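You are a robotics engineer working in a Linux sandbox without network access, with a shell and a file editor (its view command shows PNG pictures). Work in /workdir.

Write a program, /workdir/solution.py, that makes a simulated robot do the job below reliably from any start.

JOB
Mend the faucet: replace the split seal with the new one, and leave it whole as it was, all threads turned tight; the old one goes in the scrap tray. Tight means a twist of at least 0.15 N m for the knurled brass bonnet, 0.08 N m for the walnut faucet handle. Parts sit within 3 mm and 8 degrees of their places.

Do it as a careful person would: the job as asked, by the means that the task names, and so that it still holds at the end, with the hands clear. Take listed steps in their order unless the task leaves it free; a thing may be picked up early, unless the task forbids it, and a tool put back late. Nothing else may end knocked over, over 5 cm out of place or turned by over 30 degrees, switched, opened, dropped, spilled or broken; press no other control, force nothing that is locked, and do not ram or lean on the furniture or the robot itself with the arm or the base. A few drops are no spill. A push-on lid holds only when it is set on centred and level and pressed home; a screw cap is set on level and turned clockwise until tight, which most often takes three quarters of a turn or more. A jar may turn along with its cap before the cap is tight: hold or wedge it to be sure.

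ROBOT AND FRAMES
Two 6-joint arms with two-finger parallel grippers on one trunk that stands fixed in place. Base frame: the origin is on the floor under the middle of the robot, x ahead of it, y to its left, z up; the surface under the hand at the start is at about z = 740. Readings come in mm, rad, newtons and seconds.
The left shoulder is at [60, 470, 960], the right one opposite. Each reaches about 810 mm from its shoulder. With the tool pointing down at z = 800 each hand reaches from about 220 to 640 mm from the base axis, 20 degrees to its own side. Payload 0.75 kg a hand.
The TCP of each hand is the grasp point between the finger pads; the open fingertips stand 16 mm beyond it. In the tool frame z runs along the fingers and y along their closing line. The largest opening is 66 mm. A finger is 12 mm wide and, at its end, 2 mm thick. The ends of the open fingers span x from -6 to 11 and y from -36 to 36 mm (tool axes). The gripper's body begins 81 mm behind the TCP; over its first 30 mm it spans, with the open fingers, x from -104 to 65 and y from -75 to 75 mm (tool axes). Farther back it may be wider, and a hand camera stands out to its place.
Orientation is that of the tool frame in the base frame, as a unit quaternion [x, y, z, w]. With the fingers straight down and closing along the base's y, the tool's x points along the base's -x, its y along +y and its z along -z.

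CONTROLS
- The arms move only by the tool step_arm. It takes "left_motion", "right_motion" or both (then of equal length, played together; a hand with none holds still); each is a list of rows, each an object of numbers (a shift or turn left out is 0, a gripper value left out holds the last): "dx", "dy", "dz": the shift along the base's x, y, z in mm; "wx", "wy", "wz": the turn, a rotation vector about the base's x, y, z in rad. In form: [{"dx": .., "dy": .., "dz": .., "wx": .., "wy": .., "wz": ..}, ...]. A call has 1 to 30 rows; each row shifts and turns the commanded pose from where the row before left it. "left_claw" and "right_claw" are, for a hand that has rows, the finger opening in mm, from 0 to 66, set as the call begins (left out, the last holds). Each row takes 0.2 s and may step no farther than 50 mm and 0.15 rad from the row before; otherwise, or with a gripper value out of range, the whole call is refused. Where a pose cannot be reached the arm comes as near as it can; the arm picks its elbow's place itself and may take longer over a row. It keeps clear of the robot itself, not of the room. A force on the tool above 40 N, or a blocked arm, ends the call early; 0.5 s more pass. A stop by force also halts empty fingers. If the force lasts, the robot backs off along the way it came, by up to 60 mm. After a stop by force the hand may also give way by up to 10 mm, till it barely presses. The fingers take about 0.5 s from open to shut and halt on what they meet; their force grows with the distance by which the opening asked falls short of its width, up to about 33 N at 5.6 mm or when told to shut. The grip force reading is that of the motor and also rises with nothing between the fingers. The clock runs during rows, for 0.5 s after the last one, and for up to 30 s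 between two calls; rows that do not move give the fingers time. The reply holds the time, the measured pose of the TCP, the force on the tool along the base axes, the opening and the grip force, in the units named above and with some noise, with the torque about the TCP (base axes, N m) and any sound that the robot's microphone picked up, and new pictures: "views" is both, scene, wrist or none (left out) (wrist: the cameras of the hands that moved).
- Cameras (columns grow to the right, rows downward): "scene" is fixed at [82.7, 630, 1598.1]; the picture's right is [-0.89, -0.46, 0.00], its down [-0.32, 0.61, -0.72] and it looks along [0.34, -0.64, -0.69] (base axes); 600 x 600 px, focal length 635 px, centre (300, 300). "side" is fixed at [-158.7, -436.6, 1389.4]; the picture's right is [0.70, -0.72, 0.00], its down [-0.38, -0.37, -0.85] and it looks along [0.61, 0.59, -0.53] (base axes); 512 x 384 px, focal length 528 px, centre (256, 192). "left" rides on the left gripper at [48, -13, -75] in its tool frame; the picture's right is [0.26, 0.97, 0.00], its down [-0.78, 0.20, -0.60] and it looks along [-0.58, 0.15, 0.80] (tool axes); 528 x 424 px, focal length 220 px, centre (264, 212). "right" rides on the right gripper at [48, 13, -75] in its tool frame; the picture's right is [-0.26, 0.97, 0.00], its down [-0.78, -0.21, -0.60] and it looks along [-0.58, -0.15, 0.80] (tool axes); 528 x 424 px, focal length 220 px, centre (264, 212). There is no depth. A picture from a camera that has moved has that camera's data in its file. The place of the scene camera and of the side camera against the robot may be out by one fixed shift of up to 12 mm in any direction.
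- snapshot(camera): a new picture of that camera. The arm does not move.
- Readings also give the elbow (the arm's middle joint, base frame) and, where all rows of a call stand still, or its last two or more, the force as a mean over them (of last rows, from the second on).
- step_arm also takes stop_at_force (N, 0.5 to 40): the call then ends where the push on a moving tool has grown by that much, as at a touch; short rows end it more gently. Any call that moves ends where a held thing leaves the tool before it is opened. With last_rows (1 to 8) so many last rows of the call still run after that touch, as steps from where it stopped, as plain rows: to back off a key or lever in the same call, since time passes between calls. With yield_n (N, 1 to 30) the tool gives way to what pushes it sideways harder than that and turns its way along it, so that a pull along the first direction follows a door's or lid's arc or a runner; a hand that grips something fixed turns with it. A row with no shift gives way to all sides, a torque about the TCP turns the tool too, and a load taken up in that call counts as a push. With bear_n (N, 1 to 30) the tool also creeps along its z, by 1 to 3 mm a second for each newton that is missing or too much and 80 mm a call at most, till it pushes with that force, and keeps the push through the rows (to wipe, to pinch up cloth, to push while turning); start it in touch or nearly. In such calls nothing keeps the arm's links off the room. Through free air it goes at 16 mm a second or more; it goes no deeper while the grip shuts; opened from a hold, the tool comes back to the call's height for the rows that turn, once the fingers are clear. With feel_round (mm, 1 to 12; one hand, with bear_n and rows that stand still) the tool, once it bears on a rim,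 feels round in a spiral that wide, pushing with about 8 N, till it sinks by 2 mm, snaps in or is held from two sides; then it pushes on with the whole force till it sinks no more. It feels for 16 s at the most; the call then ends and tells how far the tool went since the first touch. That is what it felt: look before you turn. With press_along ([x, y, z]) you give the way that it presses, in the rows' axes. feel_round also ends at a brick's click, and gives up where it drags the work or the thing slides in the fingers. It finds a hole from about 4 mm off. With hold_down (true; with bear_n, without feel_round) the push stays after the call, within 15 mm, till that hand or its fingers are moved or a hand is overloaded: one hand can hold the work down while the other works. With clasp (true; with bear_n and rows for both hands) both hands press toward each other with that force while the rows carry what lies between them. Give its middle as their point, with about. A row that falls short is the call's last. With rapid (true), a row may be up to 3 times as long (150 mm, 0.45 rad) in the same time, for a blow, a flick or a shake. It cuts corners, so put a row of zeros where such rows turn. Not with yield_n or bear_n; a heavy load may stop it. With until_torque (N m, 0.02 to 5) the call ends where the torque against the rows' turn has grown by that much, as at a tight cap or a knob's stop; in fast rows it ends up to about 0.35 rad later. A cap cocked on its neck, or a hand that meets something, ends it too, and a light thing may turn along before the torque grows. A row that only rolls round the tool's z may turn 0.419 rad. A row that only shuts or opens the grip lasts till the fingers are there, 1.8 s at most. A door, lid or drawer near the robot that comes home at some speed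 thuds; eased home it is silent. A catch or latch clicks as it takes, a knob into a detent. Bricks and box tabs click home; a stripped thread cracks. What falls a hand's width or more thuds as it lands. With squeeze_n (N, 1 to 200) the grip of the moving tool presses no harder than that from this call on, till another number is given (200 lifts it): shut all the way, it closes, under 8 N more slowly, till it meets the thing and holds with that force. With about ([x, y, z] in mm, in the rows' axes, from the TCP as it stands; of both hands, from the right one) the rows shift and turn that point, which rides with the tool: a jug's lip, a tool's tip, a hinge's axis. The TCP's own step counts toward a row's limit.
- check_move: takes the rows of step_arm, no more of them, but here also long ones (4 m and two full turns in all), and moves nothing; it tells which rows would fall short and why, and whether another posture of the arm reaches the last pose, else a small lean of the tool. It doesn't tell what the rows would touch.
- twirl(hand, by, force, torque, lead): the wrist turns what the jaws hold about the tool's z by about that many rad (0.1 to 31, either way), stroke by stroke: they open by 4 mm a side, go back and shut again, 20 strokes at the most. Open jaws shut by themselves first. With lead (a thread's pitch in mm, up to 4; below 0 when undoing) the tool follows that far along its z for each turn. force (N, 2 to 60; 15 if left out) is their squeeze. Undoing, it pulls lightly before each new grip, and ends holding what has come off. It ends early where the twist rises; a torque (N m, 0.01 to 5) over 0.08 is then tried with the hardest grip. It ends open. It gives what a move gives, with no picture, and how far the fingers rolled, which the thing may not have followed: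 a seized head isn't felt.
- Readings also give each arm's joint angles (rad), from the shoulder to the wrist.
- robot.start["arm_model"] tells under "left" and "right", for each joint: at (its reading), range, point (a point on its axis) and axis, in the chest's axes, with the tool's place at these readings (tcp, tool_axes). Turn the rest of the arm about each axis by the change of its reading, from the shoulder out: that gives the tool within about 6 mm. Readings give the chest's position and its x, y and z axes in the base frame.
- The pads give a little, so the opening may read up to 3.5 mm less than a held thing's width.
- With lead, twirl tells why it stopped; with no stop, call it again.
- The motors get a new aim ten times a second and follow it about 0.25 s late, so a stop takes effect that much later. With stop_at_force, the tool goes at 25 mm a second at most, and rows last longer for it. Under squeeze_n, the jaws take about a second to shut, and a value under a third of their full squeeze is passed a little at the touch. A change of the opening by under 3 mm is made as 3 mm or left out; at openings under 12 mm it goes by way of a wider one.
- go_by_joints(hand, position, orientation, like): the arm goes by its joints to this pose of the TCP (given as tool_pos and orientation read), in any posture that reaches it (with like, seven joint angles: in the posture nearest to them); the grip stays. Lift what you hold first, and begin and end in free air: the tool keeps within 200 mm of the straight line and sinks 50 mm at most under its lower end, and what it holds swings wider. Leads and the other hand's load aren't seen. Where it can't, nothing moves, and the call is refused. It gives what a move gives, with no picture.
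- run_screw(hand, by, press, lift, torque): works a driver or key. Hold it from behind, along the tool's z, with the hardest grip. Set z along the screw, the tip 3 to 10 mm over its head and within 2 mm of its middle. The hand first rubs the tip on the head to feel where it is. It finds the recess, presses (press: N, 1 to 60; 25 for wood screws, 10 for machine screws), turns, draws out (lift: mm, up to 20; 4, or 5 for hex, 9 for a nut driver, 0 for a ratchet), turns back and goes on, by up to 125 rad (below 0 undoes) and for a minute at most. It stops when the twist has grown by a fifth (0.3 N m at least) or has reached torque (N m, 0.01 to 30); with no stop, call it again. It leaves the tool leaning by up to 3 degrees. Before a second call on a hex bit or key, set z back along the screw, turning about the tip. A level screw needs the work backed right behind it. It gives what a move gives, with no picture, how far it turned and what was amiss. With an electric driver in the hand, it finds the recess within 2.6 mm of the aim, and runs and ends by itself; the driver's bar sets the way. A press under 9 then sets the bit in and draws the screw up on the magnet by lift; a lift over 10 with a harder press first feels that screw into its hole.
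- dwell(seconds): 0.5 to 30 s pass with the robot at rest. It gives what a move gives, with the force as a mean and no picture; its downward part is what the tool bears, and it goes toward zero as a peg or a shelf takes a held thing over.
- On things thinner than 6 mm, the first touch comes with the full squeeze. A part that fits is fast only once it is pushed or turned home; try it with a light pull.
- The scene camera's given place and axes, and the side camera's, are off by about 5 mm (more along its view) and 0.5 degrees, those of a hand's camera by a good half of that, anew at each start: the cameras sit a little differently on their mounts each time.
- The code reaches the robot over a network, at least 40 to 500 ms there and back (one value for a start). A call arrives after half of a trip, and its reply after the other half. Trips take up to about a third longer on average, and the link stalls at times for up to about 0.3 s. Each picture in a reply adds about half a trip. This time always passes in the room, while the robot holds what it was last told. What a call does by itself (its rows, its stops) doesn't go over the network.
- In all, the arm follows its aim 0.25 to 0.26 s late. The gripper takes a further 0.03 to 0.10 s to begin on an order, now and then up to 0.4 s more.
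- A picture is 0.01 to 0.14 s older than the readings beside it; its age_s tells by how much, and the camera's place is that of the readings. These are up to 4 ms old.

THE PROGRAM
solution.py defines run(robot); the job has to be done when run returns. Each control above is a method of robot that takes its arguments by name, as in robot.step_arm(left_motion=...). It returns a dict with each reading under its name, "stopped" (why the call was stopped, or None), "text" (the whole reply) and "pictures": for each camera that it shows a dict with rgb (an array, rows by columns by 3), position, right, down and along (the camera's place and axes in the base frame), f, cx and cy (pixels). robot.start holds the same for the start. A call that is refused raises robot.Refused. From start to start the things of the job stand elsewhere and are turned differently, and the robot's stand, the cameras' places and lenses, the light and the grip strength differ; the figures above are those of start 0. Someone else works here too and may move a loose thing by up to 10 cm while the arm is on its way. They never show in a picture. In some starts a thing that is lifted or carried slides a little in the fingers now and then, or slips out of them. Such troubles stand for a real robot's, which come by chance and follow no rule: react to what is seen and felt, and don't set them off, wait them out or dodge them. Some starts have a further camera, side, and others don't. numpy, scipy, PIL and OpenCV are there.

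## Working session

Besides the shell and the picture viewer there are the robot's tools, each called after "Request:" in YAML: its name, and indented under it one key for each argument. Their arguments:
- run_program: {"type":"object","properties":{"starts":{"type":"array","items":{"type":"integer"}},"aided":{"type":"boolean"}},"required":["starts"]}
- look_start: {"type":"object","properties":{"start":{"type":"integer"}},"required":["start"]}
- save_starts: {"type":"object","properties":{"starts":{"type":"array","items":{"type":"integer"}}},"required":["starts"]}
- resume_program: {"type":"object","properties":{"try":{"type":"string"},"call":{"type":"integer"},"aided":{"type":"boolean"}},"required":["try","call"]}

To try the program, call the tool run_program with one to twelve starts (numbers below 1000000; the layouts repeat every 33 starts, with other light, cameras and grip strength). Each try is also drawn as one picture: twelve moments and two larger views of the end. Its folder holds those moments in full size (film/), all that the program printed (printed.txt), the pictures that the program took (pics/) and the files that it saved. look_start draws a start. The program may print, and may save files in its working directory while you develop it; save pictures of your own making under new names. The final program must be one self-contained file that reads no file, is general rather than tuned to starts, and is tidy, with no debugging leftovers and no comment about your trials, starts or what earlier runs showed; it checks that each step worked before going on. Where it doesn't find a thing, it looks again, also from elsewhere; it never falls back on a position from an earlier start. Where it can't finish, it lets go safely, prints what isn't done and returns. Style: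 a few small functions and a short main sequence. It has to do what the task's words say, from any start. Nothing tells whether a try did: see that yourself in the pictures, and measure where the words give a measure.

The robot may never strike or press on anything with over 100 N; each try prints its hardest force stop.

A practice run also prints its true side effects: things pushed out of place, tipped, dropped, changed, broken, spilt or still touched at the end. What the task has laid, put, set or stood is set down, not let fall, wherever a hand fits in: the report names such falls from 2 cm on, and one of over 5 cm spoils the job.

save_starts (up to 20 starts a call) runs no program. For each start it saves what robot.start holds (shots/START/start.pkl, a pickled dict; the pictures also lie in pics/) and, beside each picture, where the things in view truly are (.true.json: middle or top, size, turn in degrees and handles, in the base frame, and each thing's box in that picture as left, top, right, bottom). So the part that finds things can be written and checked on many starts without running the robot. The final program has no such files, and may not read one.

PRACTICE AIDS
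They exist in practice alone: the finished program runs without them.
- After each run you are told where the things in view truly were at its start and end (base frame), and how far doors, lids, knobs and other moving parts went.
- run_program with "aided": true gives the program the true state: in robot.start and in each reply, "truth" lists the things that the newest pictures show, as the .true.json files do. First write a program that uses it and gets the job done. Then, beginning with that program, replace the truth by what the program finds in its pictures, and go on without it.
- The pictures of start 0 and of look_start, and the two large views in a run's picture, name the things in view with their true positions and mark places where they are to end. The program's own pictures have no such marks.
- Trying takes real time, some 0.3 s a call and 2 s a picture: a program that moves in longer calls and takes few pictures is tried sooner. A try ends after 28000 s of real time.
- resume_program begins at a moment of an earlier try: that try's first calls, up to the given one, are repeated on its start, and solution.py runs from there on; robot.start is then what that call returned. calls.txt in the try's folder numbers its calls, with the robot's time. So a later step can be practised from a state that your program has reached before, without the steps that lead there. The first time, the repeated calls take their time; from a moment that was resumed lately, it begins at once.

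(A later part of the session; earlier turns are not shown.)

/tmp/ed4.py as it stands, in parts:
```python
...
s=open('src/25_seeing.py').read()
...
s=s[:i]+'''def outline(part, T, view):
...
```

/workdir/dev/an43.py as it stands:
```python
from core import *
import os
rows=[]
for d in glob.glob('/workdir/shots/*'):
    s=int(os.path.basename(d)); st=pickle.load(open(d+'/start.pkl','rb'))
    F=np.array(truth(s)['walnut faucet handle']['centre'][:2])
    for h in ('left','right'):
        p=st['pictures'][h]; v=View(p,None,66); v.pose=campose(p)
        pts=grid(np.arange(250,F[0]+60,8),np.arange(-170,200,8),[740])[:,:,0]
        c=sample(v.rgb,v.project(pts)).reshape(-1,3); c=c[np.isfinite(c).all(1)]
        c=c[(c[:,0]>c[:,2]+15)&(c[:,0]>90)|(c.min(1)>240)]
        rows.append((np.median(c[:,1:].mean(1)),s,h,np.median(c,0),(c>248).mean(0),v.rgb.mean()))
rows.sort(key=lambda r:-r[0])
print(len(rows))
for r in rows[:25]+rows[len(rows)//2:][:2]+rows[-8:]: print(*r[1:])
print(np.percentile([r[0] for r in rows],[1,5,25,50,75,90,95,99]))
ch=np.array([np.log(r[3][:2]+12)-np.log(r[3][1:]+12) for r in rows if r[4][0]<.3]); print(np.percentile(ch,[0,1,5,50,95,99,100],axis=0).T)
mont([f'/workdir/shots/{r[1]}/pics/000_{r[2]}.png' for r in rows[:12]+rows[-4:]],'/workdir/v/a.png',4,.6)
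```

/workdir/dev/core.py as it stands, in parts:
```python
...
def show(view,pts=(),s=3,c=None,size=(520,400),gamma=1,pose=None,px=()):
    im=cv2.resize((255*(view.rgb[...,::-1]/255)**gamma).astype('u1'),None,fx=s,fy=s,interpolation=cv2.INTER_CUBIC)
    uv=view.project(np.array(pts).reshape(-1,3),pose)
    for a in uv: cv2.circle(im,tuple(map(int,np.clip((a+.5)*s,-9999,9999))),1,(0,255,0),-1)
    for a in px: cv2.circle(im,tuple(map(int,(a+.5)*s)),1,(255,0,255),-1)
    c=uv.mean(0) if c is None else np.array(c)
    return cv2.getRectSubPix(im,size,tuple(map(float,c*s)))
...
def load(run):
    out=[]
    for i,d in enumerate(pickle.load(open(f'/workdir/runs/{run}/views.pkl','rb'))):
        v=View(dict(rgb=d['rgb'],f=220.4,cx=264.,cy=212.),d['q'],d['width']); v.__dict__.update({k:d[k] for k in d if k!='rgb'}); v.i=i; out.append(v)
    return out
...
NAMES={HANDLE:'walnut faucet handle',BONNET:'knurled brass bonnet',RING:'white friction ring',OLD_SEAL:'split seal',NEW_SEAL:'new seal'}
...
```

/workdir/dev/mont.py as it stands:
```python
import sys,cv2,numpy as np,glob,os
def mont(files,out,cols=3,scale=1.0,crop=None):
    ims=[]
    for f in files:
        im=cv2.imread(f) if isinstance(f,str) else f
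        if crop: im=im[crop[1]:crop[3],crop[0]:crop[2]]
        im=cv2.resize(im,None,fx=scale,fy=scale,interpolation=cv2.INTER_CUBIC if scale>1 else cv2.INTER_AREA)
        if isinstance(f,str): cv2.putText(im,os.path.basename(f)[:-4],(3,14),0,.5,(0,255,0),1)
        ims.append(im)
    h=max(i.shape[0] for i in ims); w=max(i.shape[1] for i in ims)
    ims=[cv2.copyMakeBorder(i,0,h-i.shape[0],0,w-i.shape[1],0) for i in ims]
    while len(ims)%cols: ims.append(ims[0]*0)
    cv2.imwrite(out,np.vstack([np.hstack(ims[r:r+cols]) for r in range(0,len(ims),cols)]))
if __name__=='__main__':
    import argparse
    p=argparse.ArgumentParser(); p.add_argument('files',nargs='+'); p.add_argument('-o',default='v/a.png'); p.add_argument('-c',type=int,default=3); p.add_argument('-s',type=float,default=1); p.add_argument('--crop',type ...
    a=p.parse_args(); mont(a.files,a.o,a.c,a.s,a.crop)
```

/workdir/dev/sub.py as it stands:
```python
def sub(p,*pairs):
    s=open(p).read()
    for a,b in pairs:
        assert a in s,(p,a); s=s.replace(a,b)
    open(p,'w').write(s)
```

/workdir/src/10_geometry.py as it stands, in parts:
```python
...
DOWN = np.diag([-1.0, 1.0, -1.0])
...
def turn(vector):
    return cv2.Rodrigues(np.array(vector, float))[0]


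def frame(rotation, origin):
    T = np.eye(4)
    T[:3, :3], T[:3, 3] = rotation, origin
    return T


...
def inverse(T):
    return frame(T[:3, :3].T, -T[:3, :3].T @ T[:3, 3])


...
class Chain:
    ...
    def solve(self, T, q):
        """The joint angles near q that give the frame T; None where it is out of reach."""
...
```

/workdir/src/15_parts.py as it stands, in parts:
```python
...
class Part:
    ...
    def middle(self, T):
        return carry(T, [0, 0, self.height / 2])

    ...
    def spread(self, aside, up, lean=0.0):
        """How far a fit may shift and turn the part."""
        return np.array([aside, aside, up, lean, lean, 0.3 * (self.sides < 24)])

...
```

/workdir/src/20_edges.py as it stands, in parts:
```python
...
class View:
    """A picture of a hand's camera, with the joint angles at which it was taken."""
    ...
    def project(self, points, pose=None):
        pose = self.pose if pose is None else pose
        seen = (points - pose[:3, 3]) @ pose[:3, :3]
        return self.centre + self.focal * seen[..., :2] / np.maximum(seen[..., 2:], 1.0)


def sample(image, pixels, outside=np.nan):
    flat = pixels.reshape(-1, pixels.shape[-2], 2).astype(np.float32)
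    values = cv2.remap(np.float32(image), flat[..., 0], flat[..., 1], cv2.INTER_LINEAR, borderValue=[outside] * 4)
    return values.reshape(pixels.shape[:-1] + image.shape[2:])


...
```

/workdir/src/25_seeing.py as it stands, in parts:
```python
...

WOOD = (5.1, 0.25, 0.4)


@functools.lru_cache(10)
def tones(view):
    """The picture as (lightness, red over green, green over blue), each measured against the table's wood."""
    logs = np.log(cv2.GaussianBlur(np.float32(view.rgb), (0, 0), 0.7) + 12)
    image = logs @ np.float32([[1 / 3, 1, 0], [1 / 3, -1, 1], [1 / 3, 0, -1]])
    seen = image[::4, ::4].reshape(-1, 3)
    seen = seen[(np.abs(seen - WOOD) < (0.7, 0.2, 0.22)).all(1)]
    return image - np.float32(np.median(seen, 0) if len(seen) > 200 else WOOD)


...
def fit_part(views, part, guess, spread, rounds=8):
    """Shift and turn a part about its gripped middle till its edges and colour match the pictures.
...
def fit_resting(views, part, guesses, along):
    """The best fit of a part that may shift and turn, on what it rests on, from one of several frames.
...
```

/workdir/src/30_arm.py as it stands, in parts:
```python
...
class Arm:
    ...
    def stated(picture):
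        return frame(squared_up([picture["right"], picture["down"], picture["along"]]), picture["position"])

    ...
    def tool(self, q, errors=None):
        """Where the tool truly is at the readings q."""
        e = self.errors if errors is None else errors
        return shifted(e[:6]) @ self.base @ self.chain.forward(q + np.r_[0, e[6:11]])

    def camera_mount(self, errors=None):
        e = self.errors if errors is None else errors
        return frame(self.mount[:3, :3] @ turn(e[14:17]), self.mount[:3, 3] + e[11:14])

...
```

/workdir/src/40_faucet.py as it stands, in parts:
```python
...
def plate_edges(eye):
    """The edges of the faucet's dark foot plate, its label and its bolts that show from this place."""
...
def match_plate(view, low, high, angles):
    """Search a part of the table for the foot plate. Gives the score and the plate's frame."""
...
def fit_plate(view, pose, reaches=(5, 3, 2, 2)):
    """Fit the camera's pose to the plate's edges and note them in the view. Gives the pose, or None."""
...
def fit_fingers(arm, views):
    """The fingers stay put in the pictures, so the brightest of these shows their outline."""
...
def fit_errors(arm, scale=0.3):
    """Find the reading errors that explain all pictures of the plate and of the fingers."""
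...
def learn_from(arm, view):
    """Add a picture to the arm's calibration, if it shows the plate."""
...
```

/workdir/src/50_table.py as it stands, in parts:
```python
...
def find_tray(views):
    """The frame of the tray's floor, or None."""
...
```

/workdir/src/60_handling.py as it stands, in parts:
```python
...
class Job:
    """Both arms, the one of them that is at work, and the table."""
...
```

View /workdir/v/a.png

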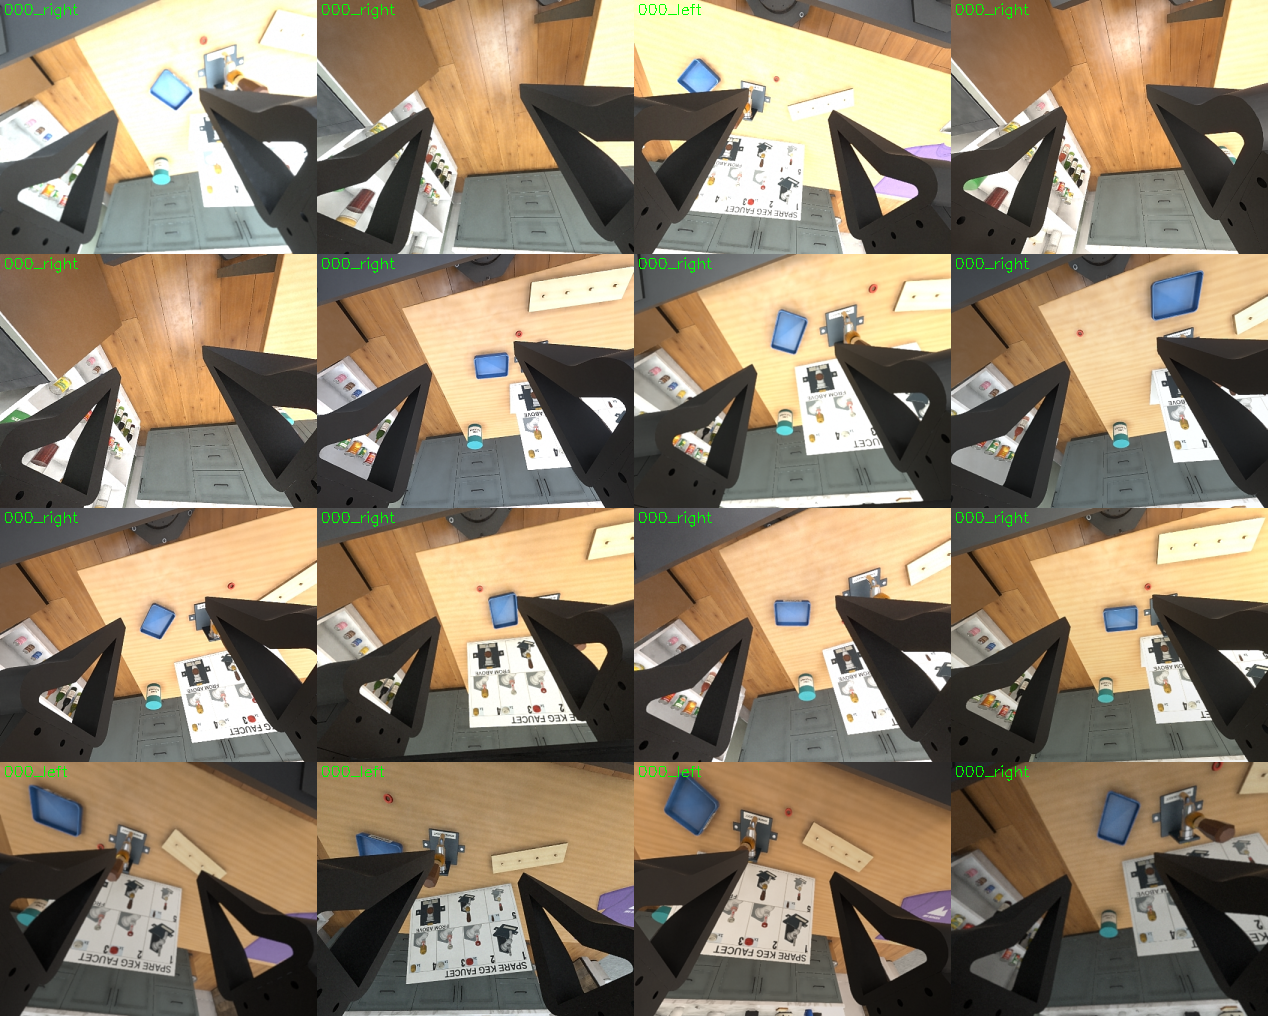

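```bash
cd /workdir && sed -i 's/^        rows.append((np.median(c\[:,1:\]/        if len(c)>300: rows.append((np.median(c[:,1:]/' dev/an43.py && python3 dev/an43.py 2>&1 | cut -c1-90 | head -48; cat dev/bench.py dev/bench_make.py; ls runs/*/views.pkl | wc -l;  ls runs/*/views.pkl | cut -d/ -f2 | tr '\n' ' '
```

```text
345
124 right [254.65 254.58 239.06] [0.91 0.85 0.29] 170.27000696826758
1098 right [254.31 254.04 210.44] [0.67 0.65 0.  ] 126.24313893653516
1131 right [254.   253.86 210.91] [0.68 0.64 0.  ] 126.94751018439108
1107 left [254.66 254.52 202.28] [0.91 0.86 0.01] 160.62625071469412
1032 right [254.48 254.12 199.22] [0.71 0.71 0.  ] 126.4699888031256
1065 right [250.74 243.37 197.99] [0.69 0.07 0.  ] 116.72749309129026
9 right [253.75 241.44 180.  ] [0.67 0.27 0.  ] 125.01658239231942
111 left [254.84 231.93 171.24] [0.91 0.12 0.07] 149.89785085525062
1010 right [236.08 221.75 171.8 ] [0. 0. 0.] 116.13175534829426
1043 right [241.19 221.38 171.99] [0.01 0.   0.  ] 107.37120169858967
1012 right [254.28 218.74 173.39] [0.76 0.13 0.  ] 130.0772882123118
1120 right [254.72 225.86 164.  ] [0.8  0.06 0.02] 139.00000893367638
1100 left [250.7  216.97 171.7 ] [0.61 0.12 0.03] 139.78723407423288
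94 right [254.46 218.59 165.35] [0.86 0.02 0.01] 137.04912926434153
1053 right [254.11 220.89 161.34] [0.84 0.07 0.01] 136.239991304555
1049 right [252.59 214.   169.27] [0.72 0.01 0.  ] 130.35277152420431
1110 right [254.6  221.09 160.26] [0.82 0.1  0.01] 137.04411896083477
1041 left [254.07 220.08 157.12] [0.88 0.01 0.01] 141.8080763412426
6 right [253.74 212.04 164.57] [0.7  0.02 0.02] 131.91521792214598
1022 right [243.84 211.34 162.84] [0.2  0.01 0.01] 121.13945617733943
1107 right [254.5  212.47 159.83] [0.89 0.   0.  ] 127.55595905993901
8 right [254.31 215.63 155.69] [0.86 0.   0.  ] 119.87026366256909
1129 right [253.45 209.5  159.31] [0.8  0.01 0.01] 130.13672247236516
1078 right [253.89 214.14 153.18] [0.73 0.15 0.  ] 120.15397042357537
1036 right [246.92 210.59 157.23] [0.39 0.01 0.01] 127.01503537735849
125 left [216.38 173.04 126.38] [0.03 0.01 0.01] 112.9487058080808
1018 right [228.29 175.45 123.52] [0.02 0.01 0.01] 103.94165118162759
1112 left [175.76 140.21  97.47] [0. 0. 0.] 103.26904808700209
1096 left [178.94 139.74  94.21] [0. 0. 0.] 92.0243919144273
1090 right [183.83 141.03  92.42] [0. 0. 0.] 81.36299016104441
1095 left [182.   137.93  93.34] [0. 0. 0.] 102.89723740947208
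1072 left [170.37 135.09  95.66] [0. 0. 0.] 96.39980733037926
1003 left [162.8  133.65  95.  ] [0. 0. 0.] 104.71819313417191
31 left [174.56 130.44  85.62] [0. 0. 0.] 102.05240047884506
1054 right [151.15 120.99  86.7 ] [0. 0. 0.] 79.95263811463694
[115.45 123.07 138.65 149.61 163.8  177.59 188.33 227.64]
[[0.06 0.14 0.15 0.2  0.26 0.27 0.28]
 [0.19 0.21 0.25 0.31 0.37 0.39 0.41]]
import core
from core import *
P={p.name:p for p in NAMES}
B=pickle.load(open('dev/bench.pkl','rb'))
def mk(o):
    v=View(dict(rgb=o['rgb'],f=220.4,cx=264.,cy=212.),o['q'],o['width']); v.pose=o['pose']; return v
def run(parts=None,kinds=('hold','stem','table')):
    res={}
    for o in B:
        if parts and o['part'] not in parts or o['kind'] not in kinds: continue
        part=P[o['part']]; v=mk(o); foot=o['foot']
        if o['kind']=='hold':
            sq=min(1,(v.width+1)/(2*part.radius)); G=o['tool']@frame(DOWN@turn([0,o['upright'],0]),o['point'])
            s,T=fit_part([v],part,G@np.diag([1,sq,1,1]),part.spread(0.8,2.5,0.005)*[1,.5,1,1,1,1]); e=(part.middle(T)-foot-[0,0,part.height/2])@G[:3,:3]
        elif o['kind']=='stem':
            s,T=fit_part([v],part,frame(np.eye(3),foot*[0,0,1]+[0,0,1.5]),part.spread(.6,2.5,.02)); e=T[:3,3]-foot
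        else:
            uv=v.project(foot+[0,0,part.height/2])
            if not(20<uv[0]<508 and 20<uv[1]<404): continue
            s,T=fit_resting([v],part,[frame(np.eye(3),foot*[1,1,0]+[2,-2,4*(foot[2]>2.5)])]); e=(T[:3,3]-foot)@turn([0,0,np.arctan2(*v.pose[1::-1,2])])
        res.setdefault((o['part'],o['kind']),[]).append(np.r_[s,e])
    for k in sorted(res):
        r=np.array(res[k]); print('  %-14s %-5s'%k,len(r),'score',np.percentile(r[:,0],[0,10,50]),'med',np.median(r[:,1:],0),'sd',r[:,1:].std(0),'mad',1.48*np.median(abs(r[:,1:]-np.median(r[:,1:],0)),0))
if __name__=='__main__':
    for r in eval(sys.argv[1]):
        core.ROUGH=r; print(r); run(eval(sys.argv[2]) if sys.argv[2:] else None)
from core import *
import os
out=[]
byname={p.name:p for p in NAMES}
for r in sorted(glob.glob('runs/02[45]_start*')):
    vs=load(os.path.basename(r))
    for v in vs:
        words=v.tag.split(' ',1)
        if len(words)<2 or words[1] not in byname or v.F0 is None: continue
        part=byname[words[1]]; t=v.truth.get(NAMES[part])
        if t is None or t['call']<v.call-1 or t['tilt']>3 and t['tilt']<177: continue
        foot=np.r_[t['centre'][:2],t['centre'][2]-part.height/2]-v.F0
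        kind='hold' if v.held==part.name else 'stem' if norm(foot[:2])<3 else 'table' if foot[2]<6 else None
        if kind: out.append(dict(run=r[5:],i=v.i,part=part.name,kind=kind,foot=foot,tag=v.tag,rgb=v.rgb,pose=v.pose,q=v.q,width=v.width,tool=v.tool,upright=v.upright,point=v.point))
import collections
print(collections.Counter((o['part'],o['kind']) for o in out))
rnd=np.random.default_rng(0); sel=[]
for key in sorted({(o['part'],o['kind']) for o in out}):
    g=[o for o in out if (o['part'],o['kind'])==key]; sel+=[g[k] for k in rnd.permutation(len(g))[:30]]
pickle.dump(sel,open('dev/bench.pkl','wb')); print(len(sel))
26
012_start24 012_start3 014_start24 014_start3 015_start3 016_start24 017_start0 017_start12 017_start14 017_start23 017_start4 017_start7 030_start75 034_start111 036_start111 036_start90 036_start91 036_start92 037_start91 037_start93 037_start94 037_start95 037_start96 037_start97 037_start98 037_start99 
```

```bash
cd /workdir && cat > dev/replay.py <<'E'
from core import *
import os,re
class R:
    def __init__(s,n): s.start=pickle.load(open(f'/workdir/shots/{n}/start.pkl','rb'))
def pics(run,arm):
    out=[]
    for f in sorted(glob.glob(f'/workdir/runs/{run}/pics/*_{arm.hand}.png'),key=lambda f:int(os.path.basename(f).split('_')[0]))[1:]:
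        p=json.load(open(f[:-4]+'.json')); p['rgb']=cv2.imread(f)[...,::-1].copy()
        T=arm.stated(p)@inverse(arm.mount); way=T[:2,3]-arm.chain.points[0,:2]; q=None
        for roll in (0,1.5,-1.5,2.8,-2.8):
            q=arm.chain.solve(T,np.array([-arm.side*np.arctan2(way[1],way[0]),.3,1.5,0,1.2,roll]))
            if q is not None and abs(q[3])<1 and abs(q[5])<3.15: break
        v=View(p,q,65.9); v.n=int(os.path.basename(f).split('_')[0]); out.append(v)
    return out
def place(arm,vs):
    for v in vs: v.pose=arm.tool(v.q)@arm.camera_mount()
def setup(run):
    job=Job(R(int(re.search(r'start(\d+)',run).group(1))))
    L,Rv=pics(run,job.left),pics(run,job.right)
    place(job.left,L[:1])
    score,plate=match_plate(L[0],(230,-150),(620,380),np.radians(range(-12,13,4)))
    for a in (job.left,job.right): a.base=inverse(plate)@a.base
    return job,L,Rv
def calib(arm,vs):
    ok=[]
    for v in vs:
        place(arm,[v]); ok.append(int(learn_from(arm,v)))
    fit_fingers(arm,vs); fit_errors(arm); return ok
E
cat > dev/an44.py <<'E'
import core
from replay import *
core.note=lambda *a: print('   ',*a)
job,L,Rv=setup('039_start125')
print(calib(job.right,Rv[:7])); place(job.right,Rv)
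for v in Rv[:7]+Rv[10:11]:
    T=find_tray([v]); t=tones(v); c=v.project(np.array([[391-470,-87-60,4.]]))
    print(v.n,sample(t,c),sample(v.rgb,c))
job,L,Rv=setup('039_start124')
arm=job.right; ims=[]
for v in Rv[:7]:
    place(arm,[v]); s,plate=match_plate(v,(-40,-40),(40,40),np.radians([-8,-4,0,4,8])); print(v.n,s,plate[:2,3])
    pose=inverse(plate)@v.pose; fit_plate(v,pose)
    ims.append(show(v,plate_edges(pose[:3,3])[:,0],s=4,size=(480,480),pose=pose))
mont(ims,'v/a.png',4,.8)
E
python3 dev/an44.py 2>&1 | grep -v errors
```

```text
    plate 136 136
    plate 123 123
    plate 141 141
    plate 155 164
    plate 184 184
    plate 146 155
    fingers [-2.43  0.54 -0.16] 80
[1, 1, 0, 1, 1, 1, 1]
    tray 0.83903277 [ -78. -148.] truly None
452 [[-0.15 -0.43 -0.55]] [[124.13 153.81 198.52]]
    tray 0.9127404 [ -78. -148.] truly None
455 [[-0.09 -0.46 -0.57]] [[122.72 151.56 192.44]]
    tray 0.8527753 [ -78. -148.] truly None
457 [[-0.1  -0.44 -0.55]] [[133.21 164.81 210.74]]
    tray 0.613916 [ -74. -144.] truly None
459 [[-0.14 -0.47 -0.58]] [[117.38 146.71 186.71]]
    tray 0.80754656 [ -78. -144.] truly None
461 [[-0.18 -0.44 -0.57]] [[125.66 156.66 203.66]]
    tray 0.7851594 [ -78. -148.] truly None
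463 [[-0.11 -0.45 -0.56]] [[119.43 149.37 192.47]]
    tray 0.7720699 [ -78. -148.] truly None
465 [[-0.11 -0.4  -0.57]] [[140.   171.   217.04]]
    tray 0.6 False truly None
482 [[-0.25 -0.39 -0.56]] [[119.98 156.53 203.61]]
304 0.5610323 [14. 10.]
    plate 98 139
306 0.62855047 [14. 12.]
    plate 143 189
308 0.22855562 [26. 30.]
311 0.6159771 [16.  4.]
    plate 91 125
313 0.57144344 [18.  6.]
    plate 79 120
315 0.67994034 [12.  8.]
    plate 112 166
317 0.58527875 [10. 10.]
    plate 101 141
```

View /workdir/v/a.png

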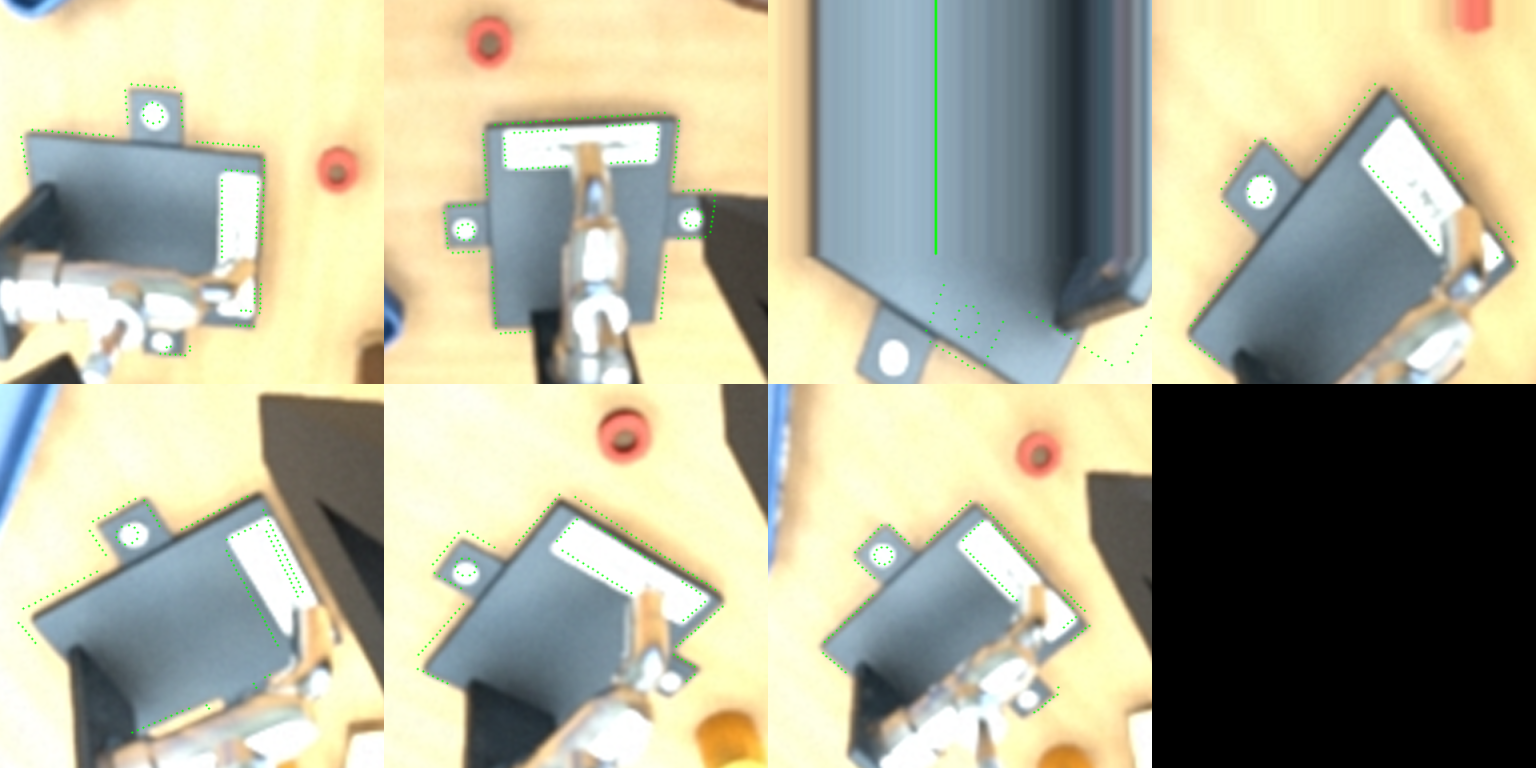

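```bash
cd /workdir && cat > dev/an45.py <<'E'
from core import *
for pat in ['runs/039_start124/pics/*_right.png','runs/039_start125/pics/48[02]_right.png','shots/1107/pics/000_left.png','runs/036_start111/pics/*_left.png']:
    px=np.concatenate([cv2.GaussianBlur(np.float32(cv2.imread(f)[:120,120:420,::-1]),(0,0),.7).reshape(-1,3) for f in glob.glob(pat)])
    px=px[(px[:,0]>=px[:,1]-2)&(px[:,0]>np.minimum(px[:,2]*1.3,248))]
    print(pat)
    for b in range(110,260,12):
        s=px[abs(px[:,2]-b)<3]
        if len(s)>100: print('  ',b,len(s),'R',np.percentile(s[:,0],[5,50]),'G',np.percentile(s[:,1],[5,50,95]),'g/b',np.median(np.log((s[:,1]+12)/(s[:,2]+12))).round(2),'r/g',np.median(np.log((s[:,0]+12)/(s[:,1]+12))).round(2))
E
python3 dev/an45.py; cat dev/sub.py; ls -la dev/bench.pkl
```

```text
runs/039_start124/pics/*_right.png
   110 8260 R [141.89 178.54] G [127.2  145.91 178.42] g/b 0.26 r/g 0.17
   122 14662 R [166.29 208.24] G [146.19 170.51 192.16] g/b 0.31 r/g 0.18
   134 21764 R [191.87 226.67] G [166.52 187.42 203.54] g/b 0.31 r/g 0.18
   146 44097 R [219.63 244.74] G [187.92 204.37 216.32] g/b 0.32 r/g 0.17
   158 68992 R [240.8  254.26] G [206.22 220.44 229.94] g/b 0.31 r/g 0.13
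   170 84829 R [252.38 254.59] G [220.54 234.16 244.23] g/b 0.3 r/g 0.08
   182 91438 R [253.36 254.63] G [233.22 247.73 254.61] g/b 0.29 r/g 0.03
   194 93745 R [253.54 254.67] G [246.   254.35 254.97] g/b 0.25 r/g 0.0
   206 92916 R [253.51 254.64] G [253.08 254.59 254.99] g/b 0.2 r/g 0.0
   218 86050 R [253.49 254.63] G [253.41 254.62 254.99] g/b 0.15 r/g 0.0
   230 71612 R [253.51 254.63] G [253.49 254.63 254.99] g/b 0.1 r/g 0.0
   242 54669 R [253.57 254.65] G [253.54 254.64 254.99] g/b 0.05 r/g 0.0
   254 126119 R [253.5  254.64] G [253.56 254.65 254.99] g/b 0.0 r/g -0.0
runs/039_start125/pics/48[02]_right.png
   110 6387 R [192.23 206.69] G [148.8  156.8  161.59] g/b 0.33 r/g 0.26
   122 4905 R [205.39 224.54] G [161.77 171.44 177.2 ] g/b 0.32 r/g 0.25
   134 2666 R [221.67 242.92] G [175.12 186.53 196.32] g/b 0.31 r/g 0.25
   146 4057 R [241.3  254.19] G [190.2  202.93 207.03] g/b 0.31 r/g 0.21
   158 2144 R [252.38 254.29] G [203.99 216.89 223.33] g/b 0.29 r/g 0.15
   170 2282 R [253.19 254.53] G [221.81 227.34 232.12] g/b 0.28 r/g 0.11
shots/1107/pics/000_left.png
   110 151 R [191.27 212.6 ] G [149.54 162.22 167.96] g/b 0.36 r/g 0.29
   170 120 R [247.59 252.52] G [223.67 235.28 248.52] g/b 0.31 r/g 0.06
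   182 1030 R [253.31 254.56] G [244.8  253.96 254.85] g/b 0.31 r/g 0.0
   194 3775 R [253.49 254.61] G [253.27 254.56 254.99] g/b 0.26 r/g 0.0
   206 5403 R [253.5  254.63] G [253.49 254.6  254.99] g/b 0.2 r/g 0.0
   218 477 R [253.69 254.66] G [253.74 254.66 254.99] g/b 0.15 r/g 0.0
   230 112 R [253.79 254.72] G [253.9  254.76 254.99] g/b 0.1 r/g 0.0
runs/036_start111/pics/*_left.png
   110 96950 R [182.93 209.09] G [147.   163.16 170.15] g/b 0.36 r/g 0.23
   122 133374 R [198.19 224.96] G [161.75 177.61 184.17] g/b 0.35 r/g 0.22
   134 142513 R [210.7  240.51] G [174.3  191.09 197.44] g/b 0.33 r/g 0.22
   146 172442 R [232.32 253.97] G [191.12 203.84 211.27] g/b 0.31 r/g 0.2
   158 221614 R [252.21 254.74] G [207.43 217.69 225.2 ] g/b 0.3 r/g 0.15
   170 160648 R [254.02 254.82] G [222.89 231.46 238.06] g/b 0.29 r/g 0.09
   182 41674 R [254.02 254.83] G [235.54 244.91 253.18] g/b 0.28 r/g 0.04
   194 8962 R [253.79 254.83] G [245.38 254.38 254.99] g/b 0.26 r/g 0.0
   206 2416 R [250.71 254.75] G [242.85 253.95 254.98] g/b 0.19 r/g 0.0
   218 6078 R [252.94 254.78] G [248.34 254.69 255.  ] g/b 0.15 r/g 0.0
   230 14163 R [252.   254.79] G [246.23 254.78 255.  ] g/b 0.1 r/g 0.0
   242 19557 R [252.07 254.78] G [250.51 254.74 255.  ] g/b 0.05 r/g 0.0
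   254 53083 R [253.25 254.76] G [253.25 254.73 255.  ] g/b 0.0 r/g 0.0
def sub(p,*pairs):
    s=open(p).read()
    for a,b in pairs:
        assert a in s,(p,a); s=s.replace(a,b)
    open(p,'w').write(s)ls: cannot access 'dev/bench.pkl': No such file or directory
```

```bash
cd /workdir && cat > dev/bench2.py <<'E'
"""scores and errors of part fits, with the pictures brightened till the wood's blue is at a level (0: as they are)"""
import core
from core import *
import os
P={p.name:p for p in NAMES}
def brighten(rgb,level):
    if not level: return rgb
    c=np.float32(rgb[::4,::4]).reshape(-1,3); l=np.log(c+12); w=c[(abs(l[:,1]-l[:,2]-.33)<.12)&(l[:,0]>=l[:,1])&(l[:,0]-l[:,1]<.35)&(c[:,1]>90)]
    return np.clip(np.float32(rgb)*level/np.median(w[:,2]),0,255).astype('u1')
def mk(o,level):
    v=View(dict(rgb=brighten(o['rgb'],level),f=220.4,cx=264.,cy=212.),o['q'],o['width']); v.pose=o['pose']; return v
def run(level):
    res={}
    for o in B:
        part=P[o['part']]; v=mk(o,level); foot=o['foot']
        if o['kind']=='hold':
            sq=min(1,(v.width+1)/(2*part.radius)); G=o['tool']@frame(DOWN@turn([0,o['upright'],0]),o['point'])
            s,T=fit_part([v],part,G@np.diag([1,sq,1,1]),part.spread(0.8,2.5,0.005)*[1,.5,1,1,1,1]); e=(part.middle(T)-foot-[0,0,part.height/2])@G[:3,:3]
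        elif o['kind']=='stem':
            s,T=fit_part([v],part,frame(np.eye(3),foot*[0,0,1]+[0,0,1.5]),part.spread(.6,2.5,.02)); e=T[:3,3]-foot
        else:
            uv=v.project(foot+[0,0,part.height/2])
            if not(20<uv[0]<508 and 20<uv[1]<404): continue
            s,T=fit_resting([v],part,[frame(np.eye(3),foot*[1,1,0]+[2,-2,4*(foot[2]>2.5)])],1.); e=(T[:3,3]-foot)@turn([0,0,np.arctan2(*v.pose[1::-1,2])])
        res.setdefault((o['part'],o['kind']),[]).append(np.r_[s,e])
    for k in sorted(res):
        r=np.array(res[k]); print('  %-14s %-5s'%k,len(r),'score',np.percentile(r[:,0],[0,10,50]),'med',np.median(r[:,1:],0).round(1),'sd',r[:,1:].std(0).round(1))
if __name__=='__main__':
    B=pickle.load(open('dev/bench.pkl','rb'))
    for level in eval(sys.argv[1]): print('level',level); run(level)
E
sed -i "s/runs\/02\[45\]_start\*/runs\/03[67]_start*/; s/\[:30\]/[:16]/" dev/bench_make.py && python3 dev/bench_make.py && (OMP_NUM_THREADS=1 python3 dev/bench2.py [0] > v/b0.txt & OMP_NUM_THREADS=1 python3 dev/bench2.py [215] > v/b1.txt; wait; cat v/b0.txt v/b1.txt)
```

```text
Counter({('new seal', 'table'): 169, ('handle', 'table'): 97, ('handle', 'hold'): 91, ('friction ring', 'hold'): 80, ('friction ring', 'table'): 78, ('bonnet', 'table'): 76, ('bonnet', 'hold'): 72, ('split seal', 'table'): 66, ('new seal', 'hold'): 54, ('split seal', 'hold'): 45, ('friction ring', 'stem'): 35, ('split seal', 'stem'): 24, ('handle', 'stem'): 23, ('bonnet', 'stem'): 23, ('new seal', 'stem'): 11})
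235
level 0
  bonnet         hold  16 score [0.53 0.53 0.6 ] med [ 0.2 -0.1  0.1] sd [0.5 0.4 0.5]
  bonnet         stem  16 score [0.49 0.51 0.53] med [ 0.4 -0.2 -0.3] sd [0.3 0.2 0.6]
  bonnet         table 16 score [0.4  0.5  0.59] med [0.  0.1 0.5] sd [0.4 0.3 0. ]
  friction ring  hold  16 score [0.53 0.53 0.61] med [ 0.1  0.3 -0. ] sd [0.4 0.3 0.4]
  friction ring  stem  16 score [0.42 0.52 0.58] med [-0.2  0.2  0.9] sd [0.6 0.3 1. ]
  friction ring  table 16 score [0.61 0.63 0.68] med [0.1 0.3 0. ] sd [0.6 0.6 0. ]
  handle         hold  16 score [0.46 0.5  0.55] med [-0.4  0.2  0.6] sd [0.8 0.6 0.7]
  handle         stem  16 score [0.51 0.53 0.58] med [0.3 0.  0. ] sd [0.4 0.4 0.7]
  handle         table 14 score [0.17 0.5  0.6 ] med [ 0.1 -0.1  0. ] sd [0.7 0.3 0. ]
  new seal       hold  16 score [0.5  0.63 0.69] med [ 0.3  0.3 -0.6] sd [1.4 0.5 1.7]
  new seal       stem  11 score [0.65 0.65 0.66] med [ 0.1 -0.  -0.7] sd [0.4 0.5 1. ]
  new seal       table 15 score [0.   0.04 0.74] med [ 0.3 -0.   0.5] sd [3.5 5.  0. ]
  split seal     hold  16 score [0.56 0.63 0.67] med [ 0.3  0.1 -0.1] sd [0.6 0.4 0.8]
  split seal     stem  16 score [0.55 0.57 0.6 ] med [-0.1 -0.  -0.4] sd [0.3 0.1 0.8]
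  split seal     table 14 score [0.39 0.47 0.65] med [0.1 0.1 0.5] sd [1.3 1.6 0. ]
level 215
  bonnet         hold  16 score [0.41 0.46 0.57] med [ 0.3 -0.1 -0. ] sd [0.4 0.4 0.4]
  bonnet         stem  16 score [0.36 0.37 0.42] med [ 0.9 -0.1  0.4] sd [0.4 0.3 0.6]
  bonnet         table 16 score [0.28 0.38 0.42] med [0.1 0.  0.5] sd [0.6 0.5 0. ]
  friction ring  hold  16 score [0.18 0.25 0.41] med [-0.2  0.3  0.5] sd [0.6 0.4 0.8]
  friction ring  stem  16 score [0.27 0.28 0.37] med [-0.7  0.4 -4.2] sd [0.8 0.4 3.5]
  friction ring  table 16 score [0.33 0.41 0.56] med [-0.   0.2  0. ] sd [1.  1.6 0. ]
  handle         hold  16 score [0.2  0.24 0.36] med [-0.4  0.1  0.4] sd [0.9 0.6 0.9]
  handle         stem  16 score [0.06 0.09 0.18] med [0.4 0.1 0.3] sd [0.8 0.9 2.4]
  handle         table 14 score [0.07 0.07 0.13] med [ 0.3 -0.   0. ] sd [1.1 3.7 0. ]
  new seal       hold  16 score [0.29 0.44 0.6 ] med [ 0.5  0.1 -0.9] sd [1.7 0.5 1.4]
  new seal       stem  11 score [0.42 0.47 0.6 ] med [ 0.1 -0.1 -0.8] sd [0.4 0.4 1. ]
  new seal       table 15 score [0.   0.03 0.51] med [-0.4 -0.1  0.5] sd [4.1 4.6 0. ]
  split seal     hold  16 score [0.24 0.37 0.54] med [ 0.2  0.2 -0. ] sd [0.6 0.5 1.1]
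  split seal     stem  16 score [0.13 0.18 0.39] med [-0.1 -0.  -0.4] sd [0.5 0.1 0.8]
  split seal     table 14 score [0.13 0.23 0.32] med [-2.4  0.3  0.5] sd [1.9 1.5 0. ]
```

```bash
cd /workdir && python3 - <<'E'
import sys; sys.path.insert(0,'dev')
from sub import sub
sub('src/25_seeing.py',('''WOOD = (5.1, 0.25, 0.4)


@functools.lru_cache(10)
def tones(view):
    """The picture as (lightness, red over green, green over blue), each measured against the table's wood."""
    logs = np.log(cv2.GaussianBlur(np.float32(view.rgb), (0, 0), 0.7) + 12)
    image = logs @ np.float32([[1 / 3, 1, 0], [1 / 3, -1, 1], [1 / 3, 0, -1]])
    seen = image[::4, ::4].reshape(-1, 3)
    seen = seen[(np.abs(seen - WOOD) < (0.7, 0.2, 0.22)).all(1)]
    return image - np.float32(np.median(seen, 0) if len(seen) > 200 else WOOD)
''','''TONES = np.float32([[1 / 3, 1, 0], [1 / 3, -1, 1], [1 / 3, 0, -1]])
WOOD = (5.1, 0.25, 0.4)


def colour_range(view):
    """The logarithms of the picture's colours: as they are, and with burnt-out red and green made up as for wood."""
    smooth = cv2.GaussianBlur(np.float32(view.rgb), (0, 0), 0.7)
    logs, burnt = np.log(smooth + 12), cv2.split(np.clip((smooth - 242) / 10, 0, 1))
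    red, green, blue = cv2.split(logs)
    green += burnt[1] * (1 - burnt[2]) * np.maximum(blue + 0.3 - green, 0)
    red += burnt[0] * np.maximum(green + np.minimum(0.7 * (green - blue), 0.21) - red, 0)
    return logs, cv2.merge([red, green, blue])


@functools.lru_cache(10)
def tones(view):
    """The picture as (lightness, red over green, green over blue), each measured against the table's wood."""
    least, most = colour_range(view)
    seen = most[::4, ::4].reshape(-1, 3) @ TONES
    seen = seen[(np.abs(seen - WOOD) < (0.65, 0.2, 0.22)).all(1)]
    wood = np.float32(np.median(seen, 0) if len(seen) > 200 else WOOD)
    return np.clip(wood @ np.linalg.inv(TONES) + 0.25, least, most) @ TONES - wood
'''))
E
(OMP_NUM_THREADS=1 python3 dev/bench2.py [0,170] > v/b0.txt & OMP_NUM_THREADS=1 python3 dev/bench2.py [215,240] > v/b1.txt; wait; cat v/b0.txt v/b1.txt)
```

```text
level 0
  bonnet         hold  16 score [0.53 0.53 0.6 ] med [ 0.2 -0.1  0.1] sd [0.5 0.4 0.5]
  bonnet         stem  16 score [0.51 0.52 0.53] med [ 0.4 -0.2 -0.2] sd [0.3 0.2 0.6]
  bonnet         table 16 score [0.44 0.5  0.6 ] med [0.  0.1 0.5] sd [0.4 0.3 0. ]
  friction ring  hold  16 score [0.52 0.54 0.6 ] med [ 0.1  0.3 -0. ] sd [0.4 0.3 0.4]
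  friction ring  stem  16 score [0.45 0.53 0.58] med [-0.2  0.1  0.9] sd [0.6 0.3 0.9]
  friction ring  table 16 score [0.59 0.62 0.68] med [0.1 0.3 0. ] sd [0.6 0.6 0. ]
  handle         hold  16 score [0.46 0.5  0.55] med [-0.4  0.2  0.5] sd [0.8 0.6 0.7]
  handle         stem  16 score [0.51 0.53 0.58] med [0.3 0.  0. ] sd [0.4 0.4 0.8]
  handle         table 14 score [0.17 0.5  0.6 ] med [ 0.1 -0.1  0. ] sd [0.7 0.3 0. ]
  new seal       hold  16 score [0.5  0.63 0.69] med [ 0.3  0.3 -0.6] sd [1.4 0.5 1.7]
  new seal       stem  11 score [0.65 0.65 0.66] med [ 0.1 -0.1 -0.7] sd [0.4 0.5 0.9]
  new seal       table 15 score [0.   0.04 0.74] med [ 0.3 -0.1  0.5] sd [4.3 5.  0. ]
  split seal     hold  16 score [0.57 0.63 0.67] med [ 0.3  0.1 -0.1] sd [0.5 0.4 0.8]
  split seal     stem  16 score [0.55 0.57 0.61] med [-0.1 -0.1 -0.5] sd [0.3 0.1 0.8]
  split seal     table 14 score [0.39 0.47 0.65] med [0.1 0.1 0.5] sd [1.3 1.6 0. ]
level 170
  bonnet         hold  16 score [0.53 0.55 0.6 ] med [ 0.1 -0.1  0. ] sd [0.5 0.4 0.5]
  bonnet         stem  16 score [0.47 0.5  0.52] med [ 0.5 -0.2  0. ] sd [0.4 0.2 0.7]
  bonnet         table 16 score [0.34 0.48 0.58] med [0.1 0.1 0.5] sd [0.4 0.3 0. ]
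  friction ring  hold  16 score [0.45 0.52 0.56] med [0.  0.3 0.1] sd [0.4 0.4 0.5]
  friction ring  stem  16 score [0.41 0.49 0.56] med [-0.2  0.2  0.8] sd [0.6 0.3 1.4]
  friction ring  table 16 score [0.53 0.61 0.66] med [0.2 0.3 0. ] sd [0.5 0.5 0. ]
  handle         hold  16 score [0.41 0.44 0.52] med [-0.3  0.3  0.5] sd [0.8 0.6 0.7]
  handle         stem  16 score [0.51 0.52 0.59] med [ 0.3 -0.   0.1] sd [0.9 0.5 0.7]
  handle         table 14 score [0.22 0.37 0.58] med [ 0.2 -0.2  0. ] sd [0.7 0.3 0. ]
  new seal       hold  16 score [0.47 0.47 0.64] med [ 0.2  0.1 -0.6] sd [1.7 0.5 1.1]
  new seal       stem  11 score [0.64 0.66 0.66] med [ 0.  -0.  -0.7] sd [0.4 0.5 0.9]
  new seal       table 15 score [0.   0.05 0.73] med [0.2 0.  0.5] sd [4.8 4.5 0. ]
  split seal     hold  16 score [0.57 0.61 0.68] med [ 0.2  0.2 -0.1] sd [0.5 0.4 0.8]
  split seal     stem  16 score [0.55 0.57 0.62] med [-0.1 -0.1 -0.5] sd [0.3 0.1 0.8]
  split seal     table 14 score [0.31 0.49 0.64] med [0.2 0.1 0.5] sd [1.3 1.6 0. ]
level 215
  bonnet         hold  16 score [0.55 0.55 0.6 ] med [ 0.1 -0.1  0. ] sd [0.5 0.4 0.5]
  bonnet         stem  16 score [0.44 0.45 0.51] med [ 0.7 -0.2  0.1] sd [0.4 0.2 0.5]
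  bonnet         table 16 score [0.33 0.43 0.59] med [0.  0.1 0.5] sd [0.4 0.3 0. ]
  friction ring  hold  16 score [0.44 0.46 0.52] med [ 0.1  0.5 -0.6] sd [0.5 0.3 0.7]
  friction ring  stem  16 score [0.42 0.44 0.48] med [-0.2  0.2 -0. ] sd [0.7 0.4 1.7]
  friction ring  table 16 score [0.59 0.61 0.62] med [-0.   0.2  0. ] sd [0.9 0.6 0. ]
  handle         hold  16 score [0.37 0.41 0.5 ] med [-0.3  0.2  0.3] sd [0.8 0.6 1. ]
  handle         stem  16 score [0.45 0.51 0.55] med [ 0.3 -0.1  0.2] sd [0.5 0.5 0.7]
  handle         table 14 score [0.28 0.32 0.53] med [ 0.2 -0.3  0. ] sd [0.5 0.4 0. ]
  new seal       hold  16 score [0.44 0.47 0.63] med [ 0.3  0.1 -0.9] sd [1.6 0.5 1.3]
  new seal       stem  11 score [0.63 0.63 0.66] med [ 0.2 -0.1 -0.8] sd [0.3 0.4 1. ]
  new seal       table 15 score [0.   0.02 0.6 ] med [ 0.  -0.1  0.5] sd [5.3 4.5 0. ]
  split seal     hold  16 score [0.55 0.59 0.67] med [ 0.1  0.1 -0. ] sd [0.5 0.4 0.8]
  split seal     stem  16 score [0.51 0.56 0.61] med [-0.2 -0.1 -0.3] sd [0.3 0.1 0.6]
  split seal     table 14 score [0.28 0.48 0.59] med [0.3 0.2 0.5] sd [1.3 1.6 0. ]
level 240
  bonnet         hold  16 score [0.55 0.57 0.6 ] med [ 0.1 -0.1 -0. ] sd [0.5 0.4 0.5]
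  bonnet         stem  16 score [0.41 0.43 0.49] med [ 0.7 -0.2  0.3] sd [0.5 0.2 0.8]
  bonnet         table 16 score [0.34 0.42 0.57] med [-0.1  0.   0.5] sd [0.5 0.4 0. ]
  friction ring  hold  16 score [0.45 0.47 0.53] med [-0.3  0.2  0.6] sd [0.5 0.4 0.8]
  friction ring  stem  16 score [0.42 0.42 0.46] med [-0.6  0.2 -0.1] sd [0.6 0.4 3.1]
  friction ring  table 16 score [0.47 0.59 0.63] med [-0.2  0.2  0. ] sd [1.  1.1 0. ]
  handle         hold  16 score [0.26 0.33 0.46] med [-0.2  0.3  0.3] sd [0.9 0.6 1. ]
  handle         stem  16 score [0.18 0.34 0.53] med [0.2 0.1 0.1] sd [0.5 0.6 0.9]
  handle         table 14 score [0.11 0.26 0.47] med [ 0.3 -0.3  0. ] sd [0.5 0.5 0. ]
  new seal       hold  16 score [0.49 0.5  0.63] med [ 0.3  0.1 -1.2] sd [1.6 0.5 1.3]
  new seal       stem  11 score [0.58 0.59 0.65] med [ 0.2 -0.1 -0.3] sd [0.3 0.4 1.1]
  new seal       table 15 score [0.01 0.02 0.45] med [ 0.1 -0.1  0.5] sd [5.  4.6 0. ]
  split seal     hold  16 score [0.45 0.58 0.66] med [ 0.2  0.2 -0.1] sd [0.5 0.4 0.8]
  split seal     stem  16 score [0.48 0.53 0.59] med [-0.1 -0.1 -0.3] sd [0.3 0.1 0.5]
  split seal     table 14 score [0.3  0.31 0.49] med [0.  0.4 0.5] sd [1.9 1.4 0. ]
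```

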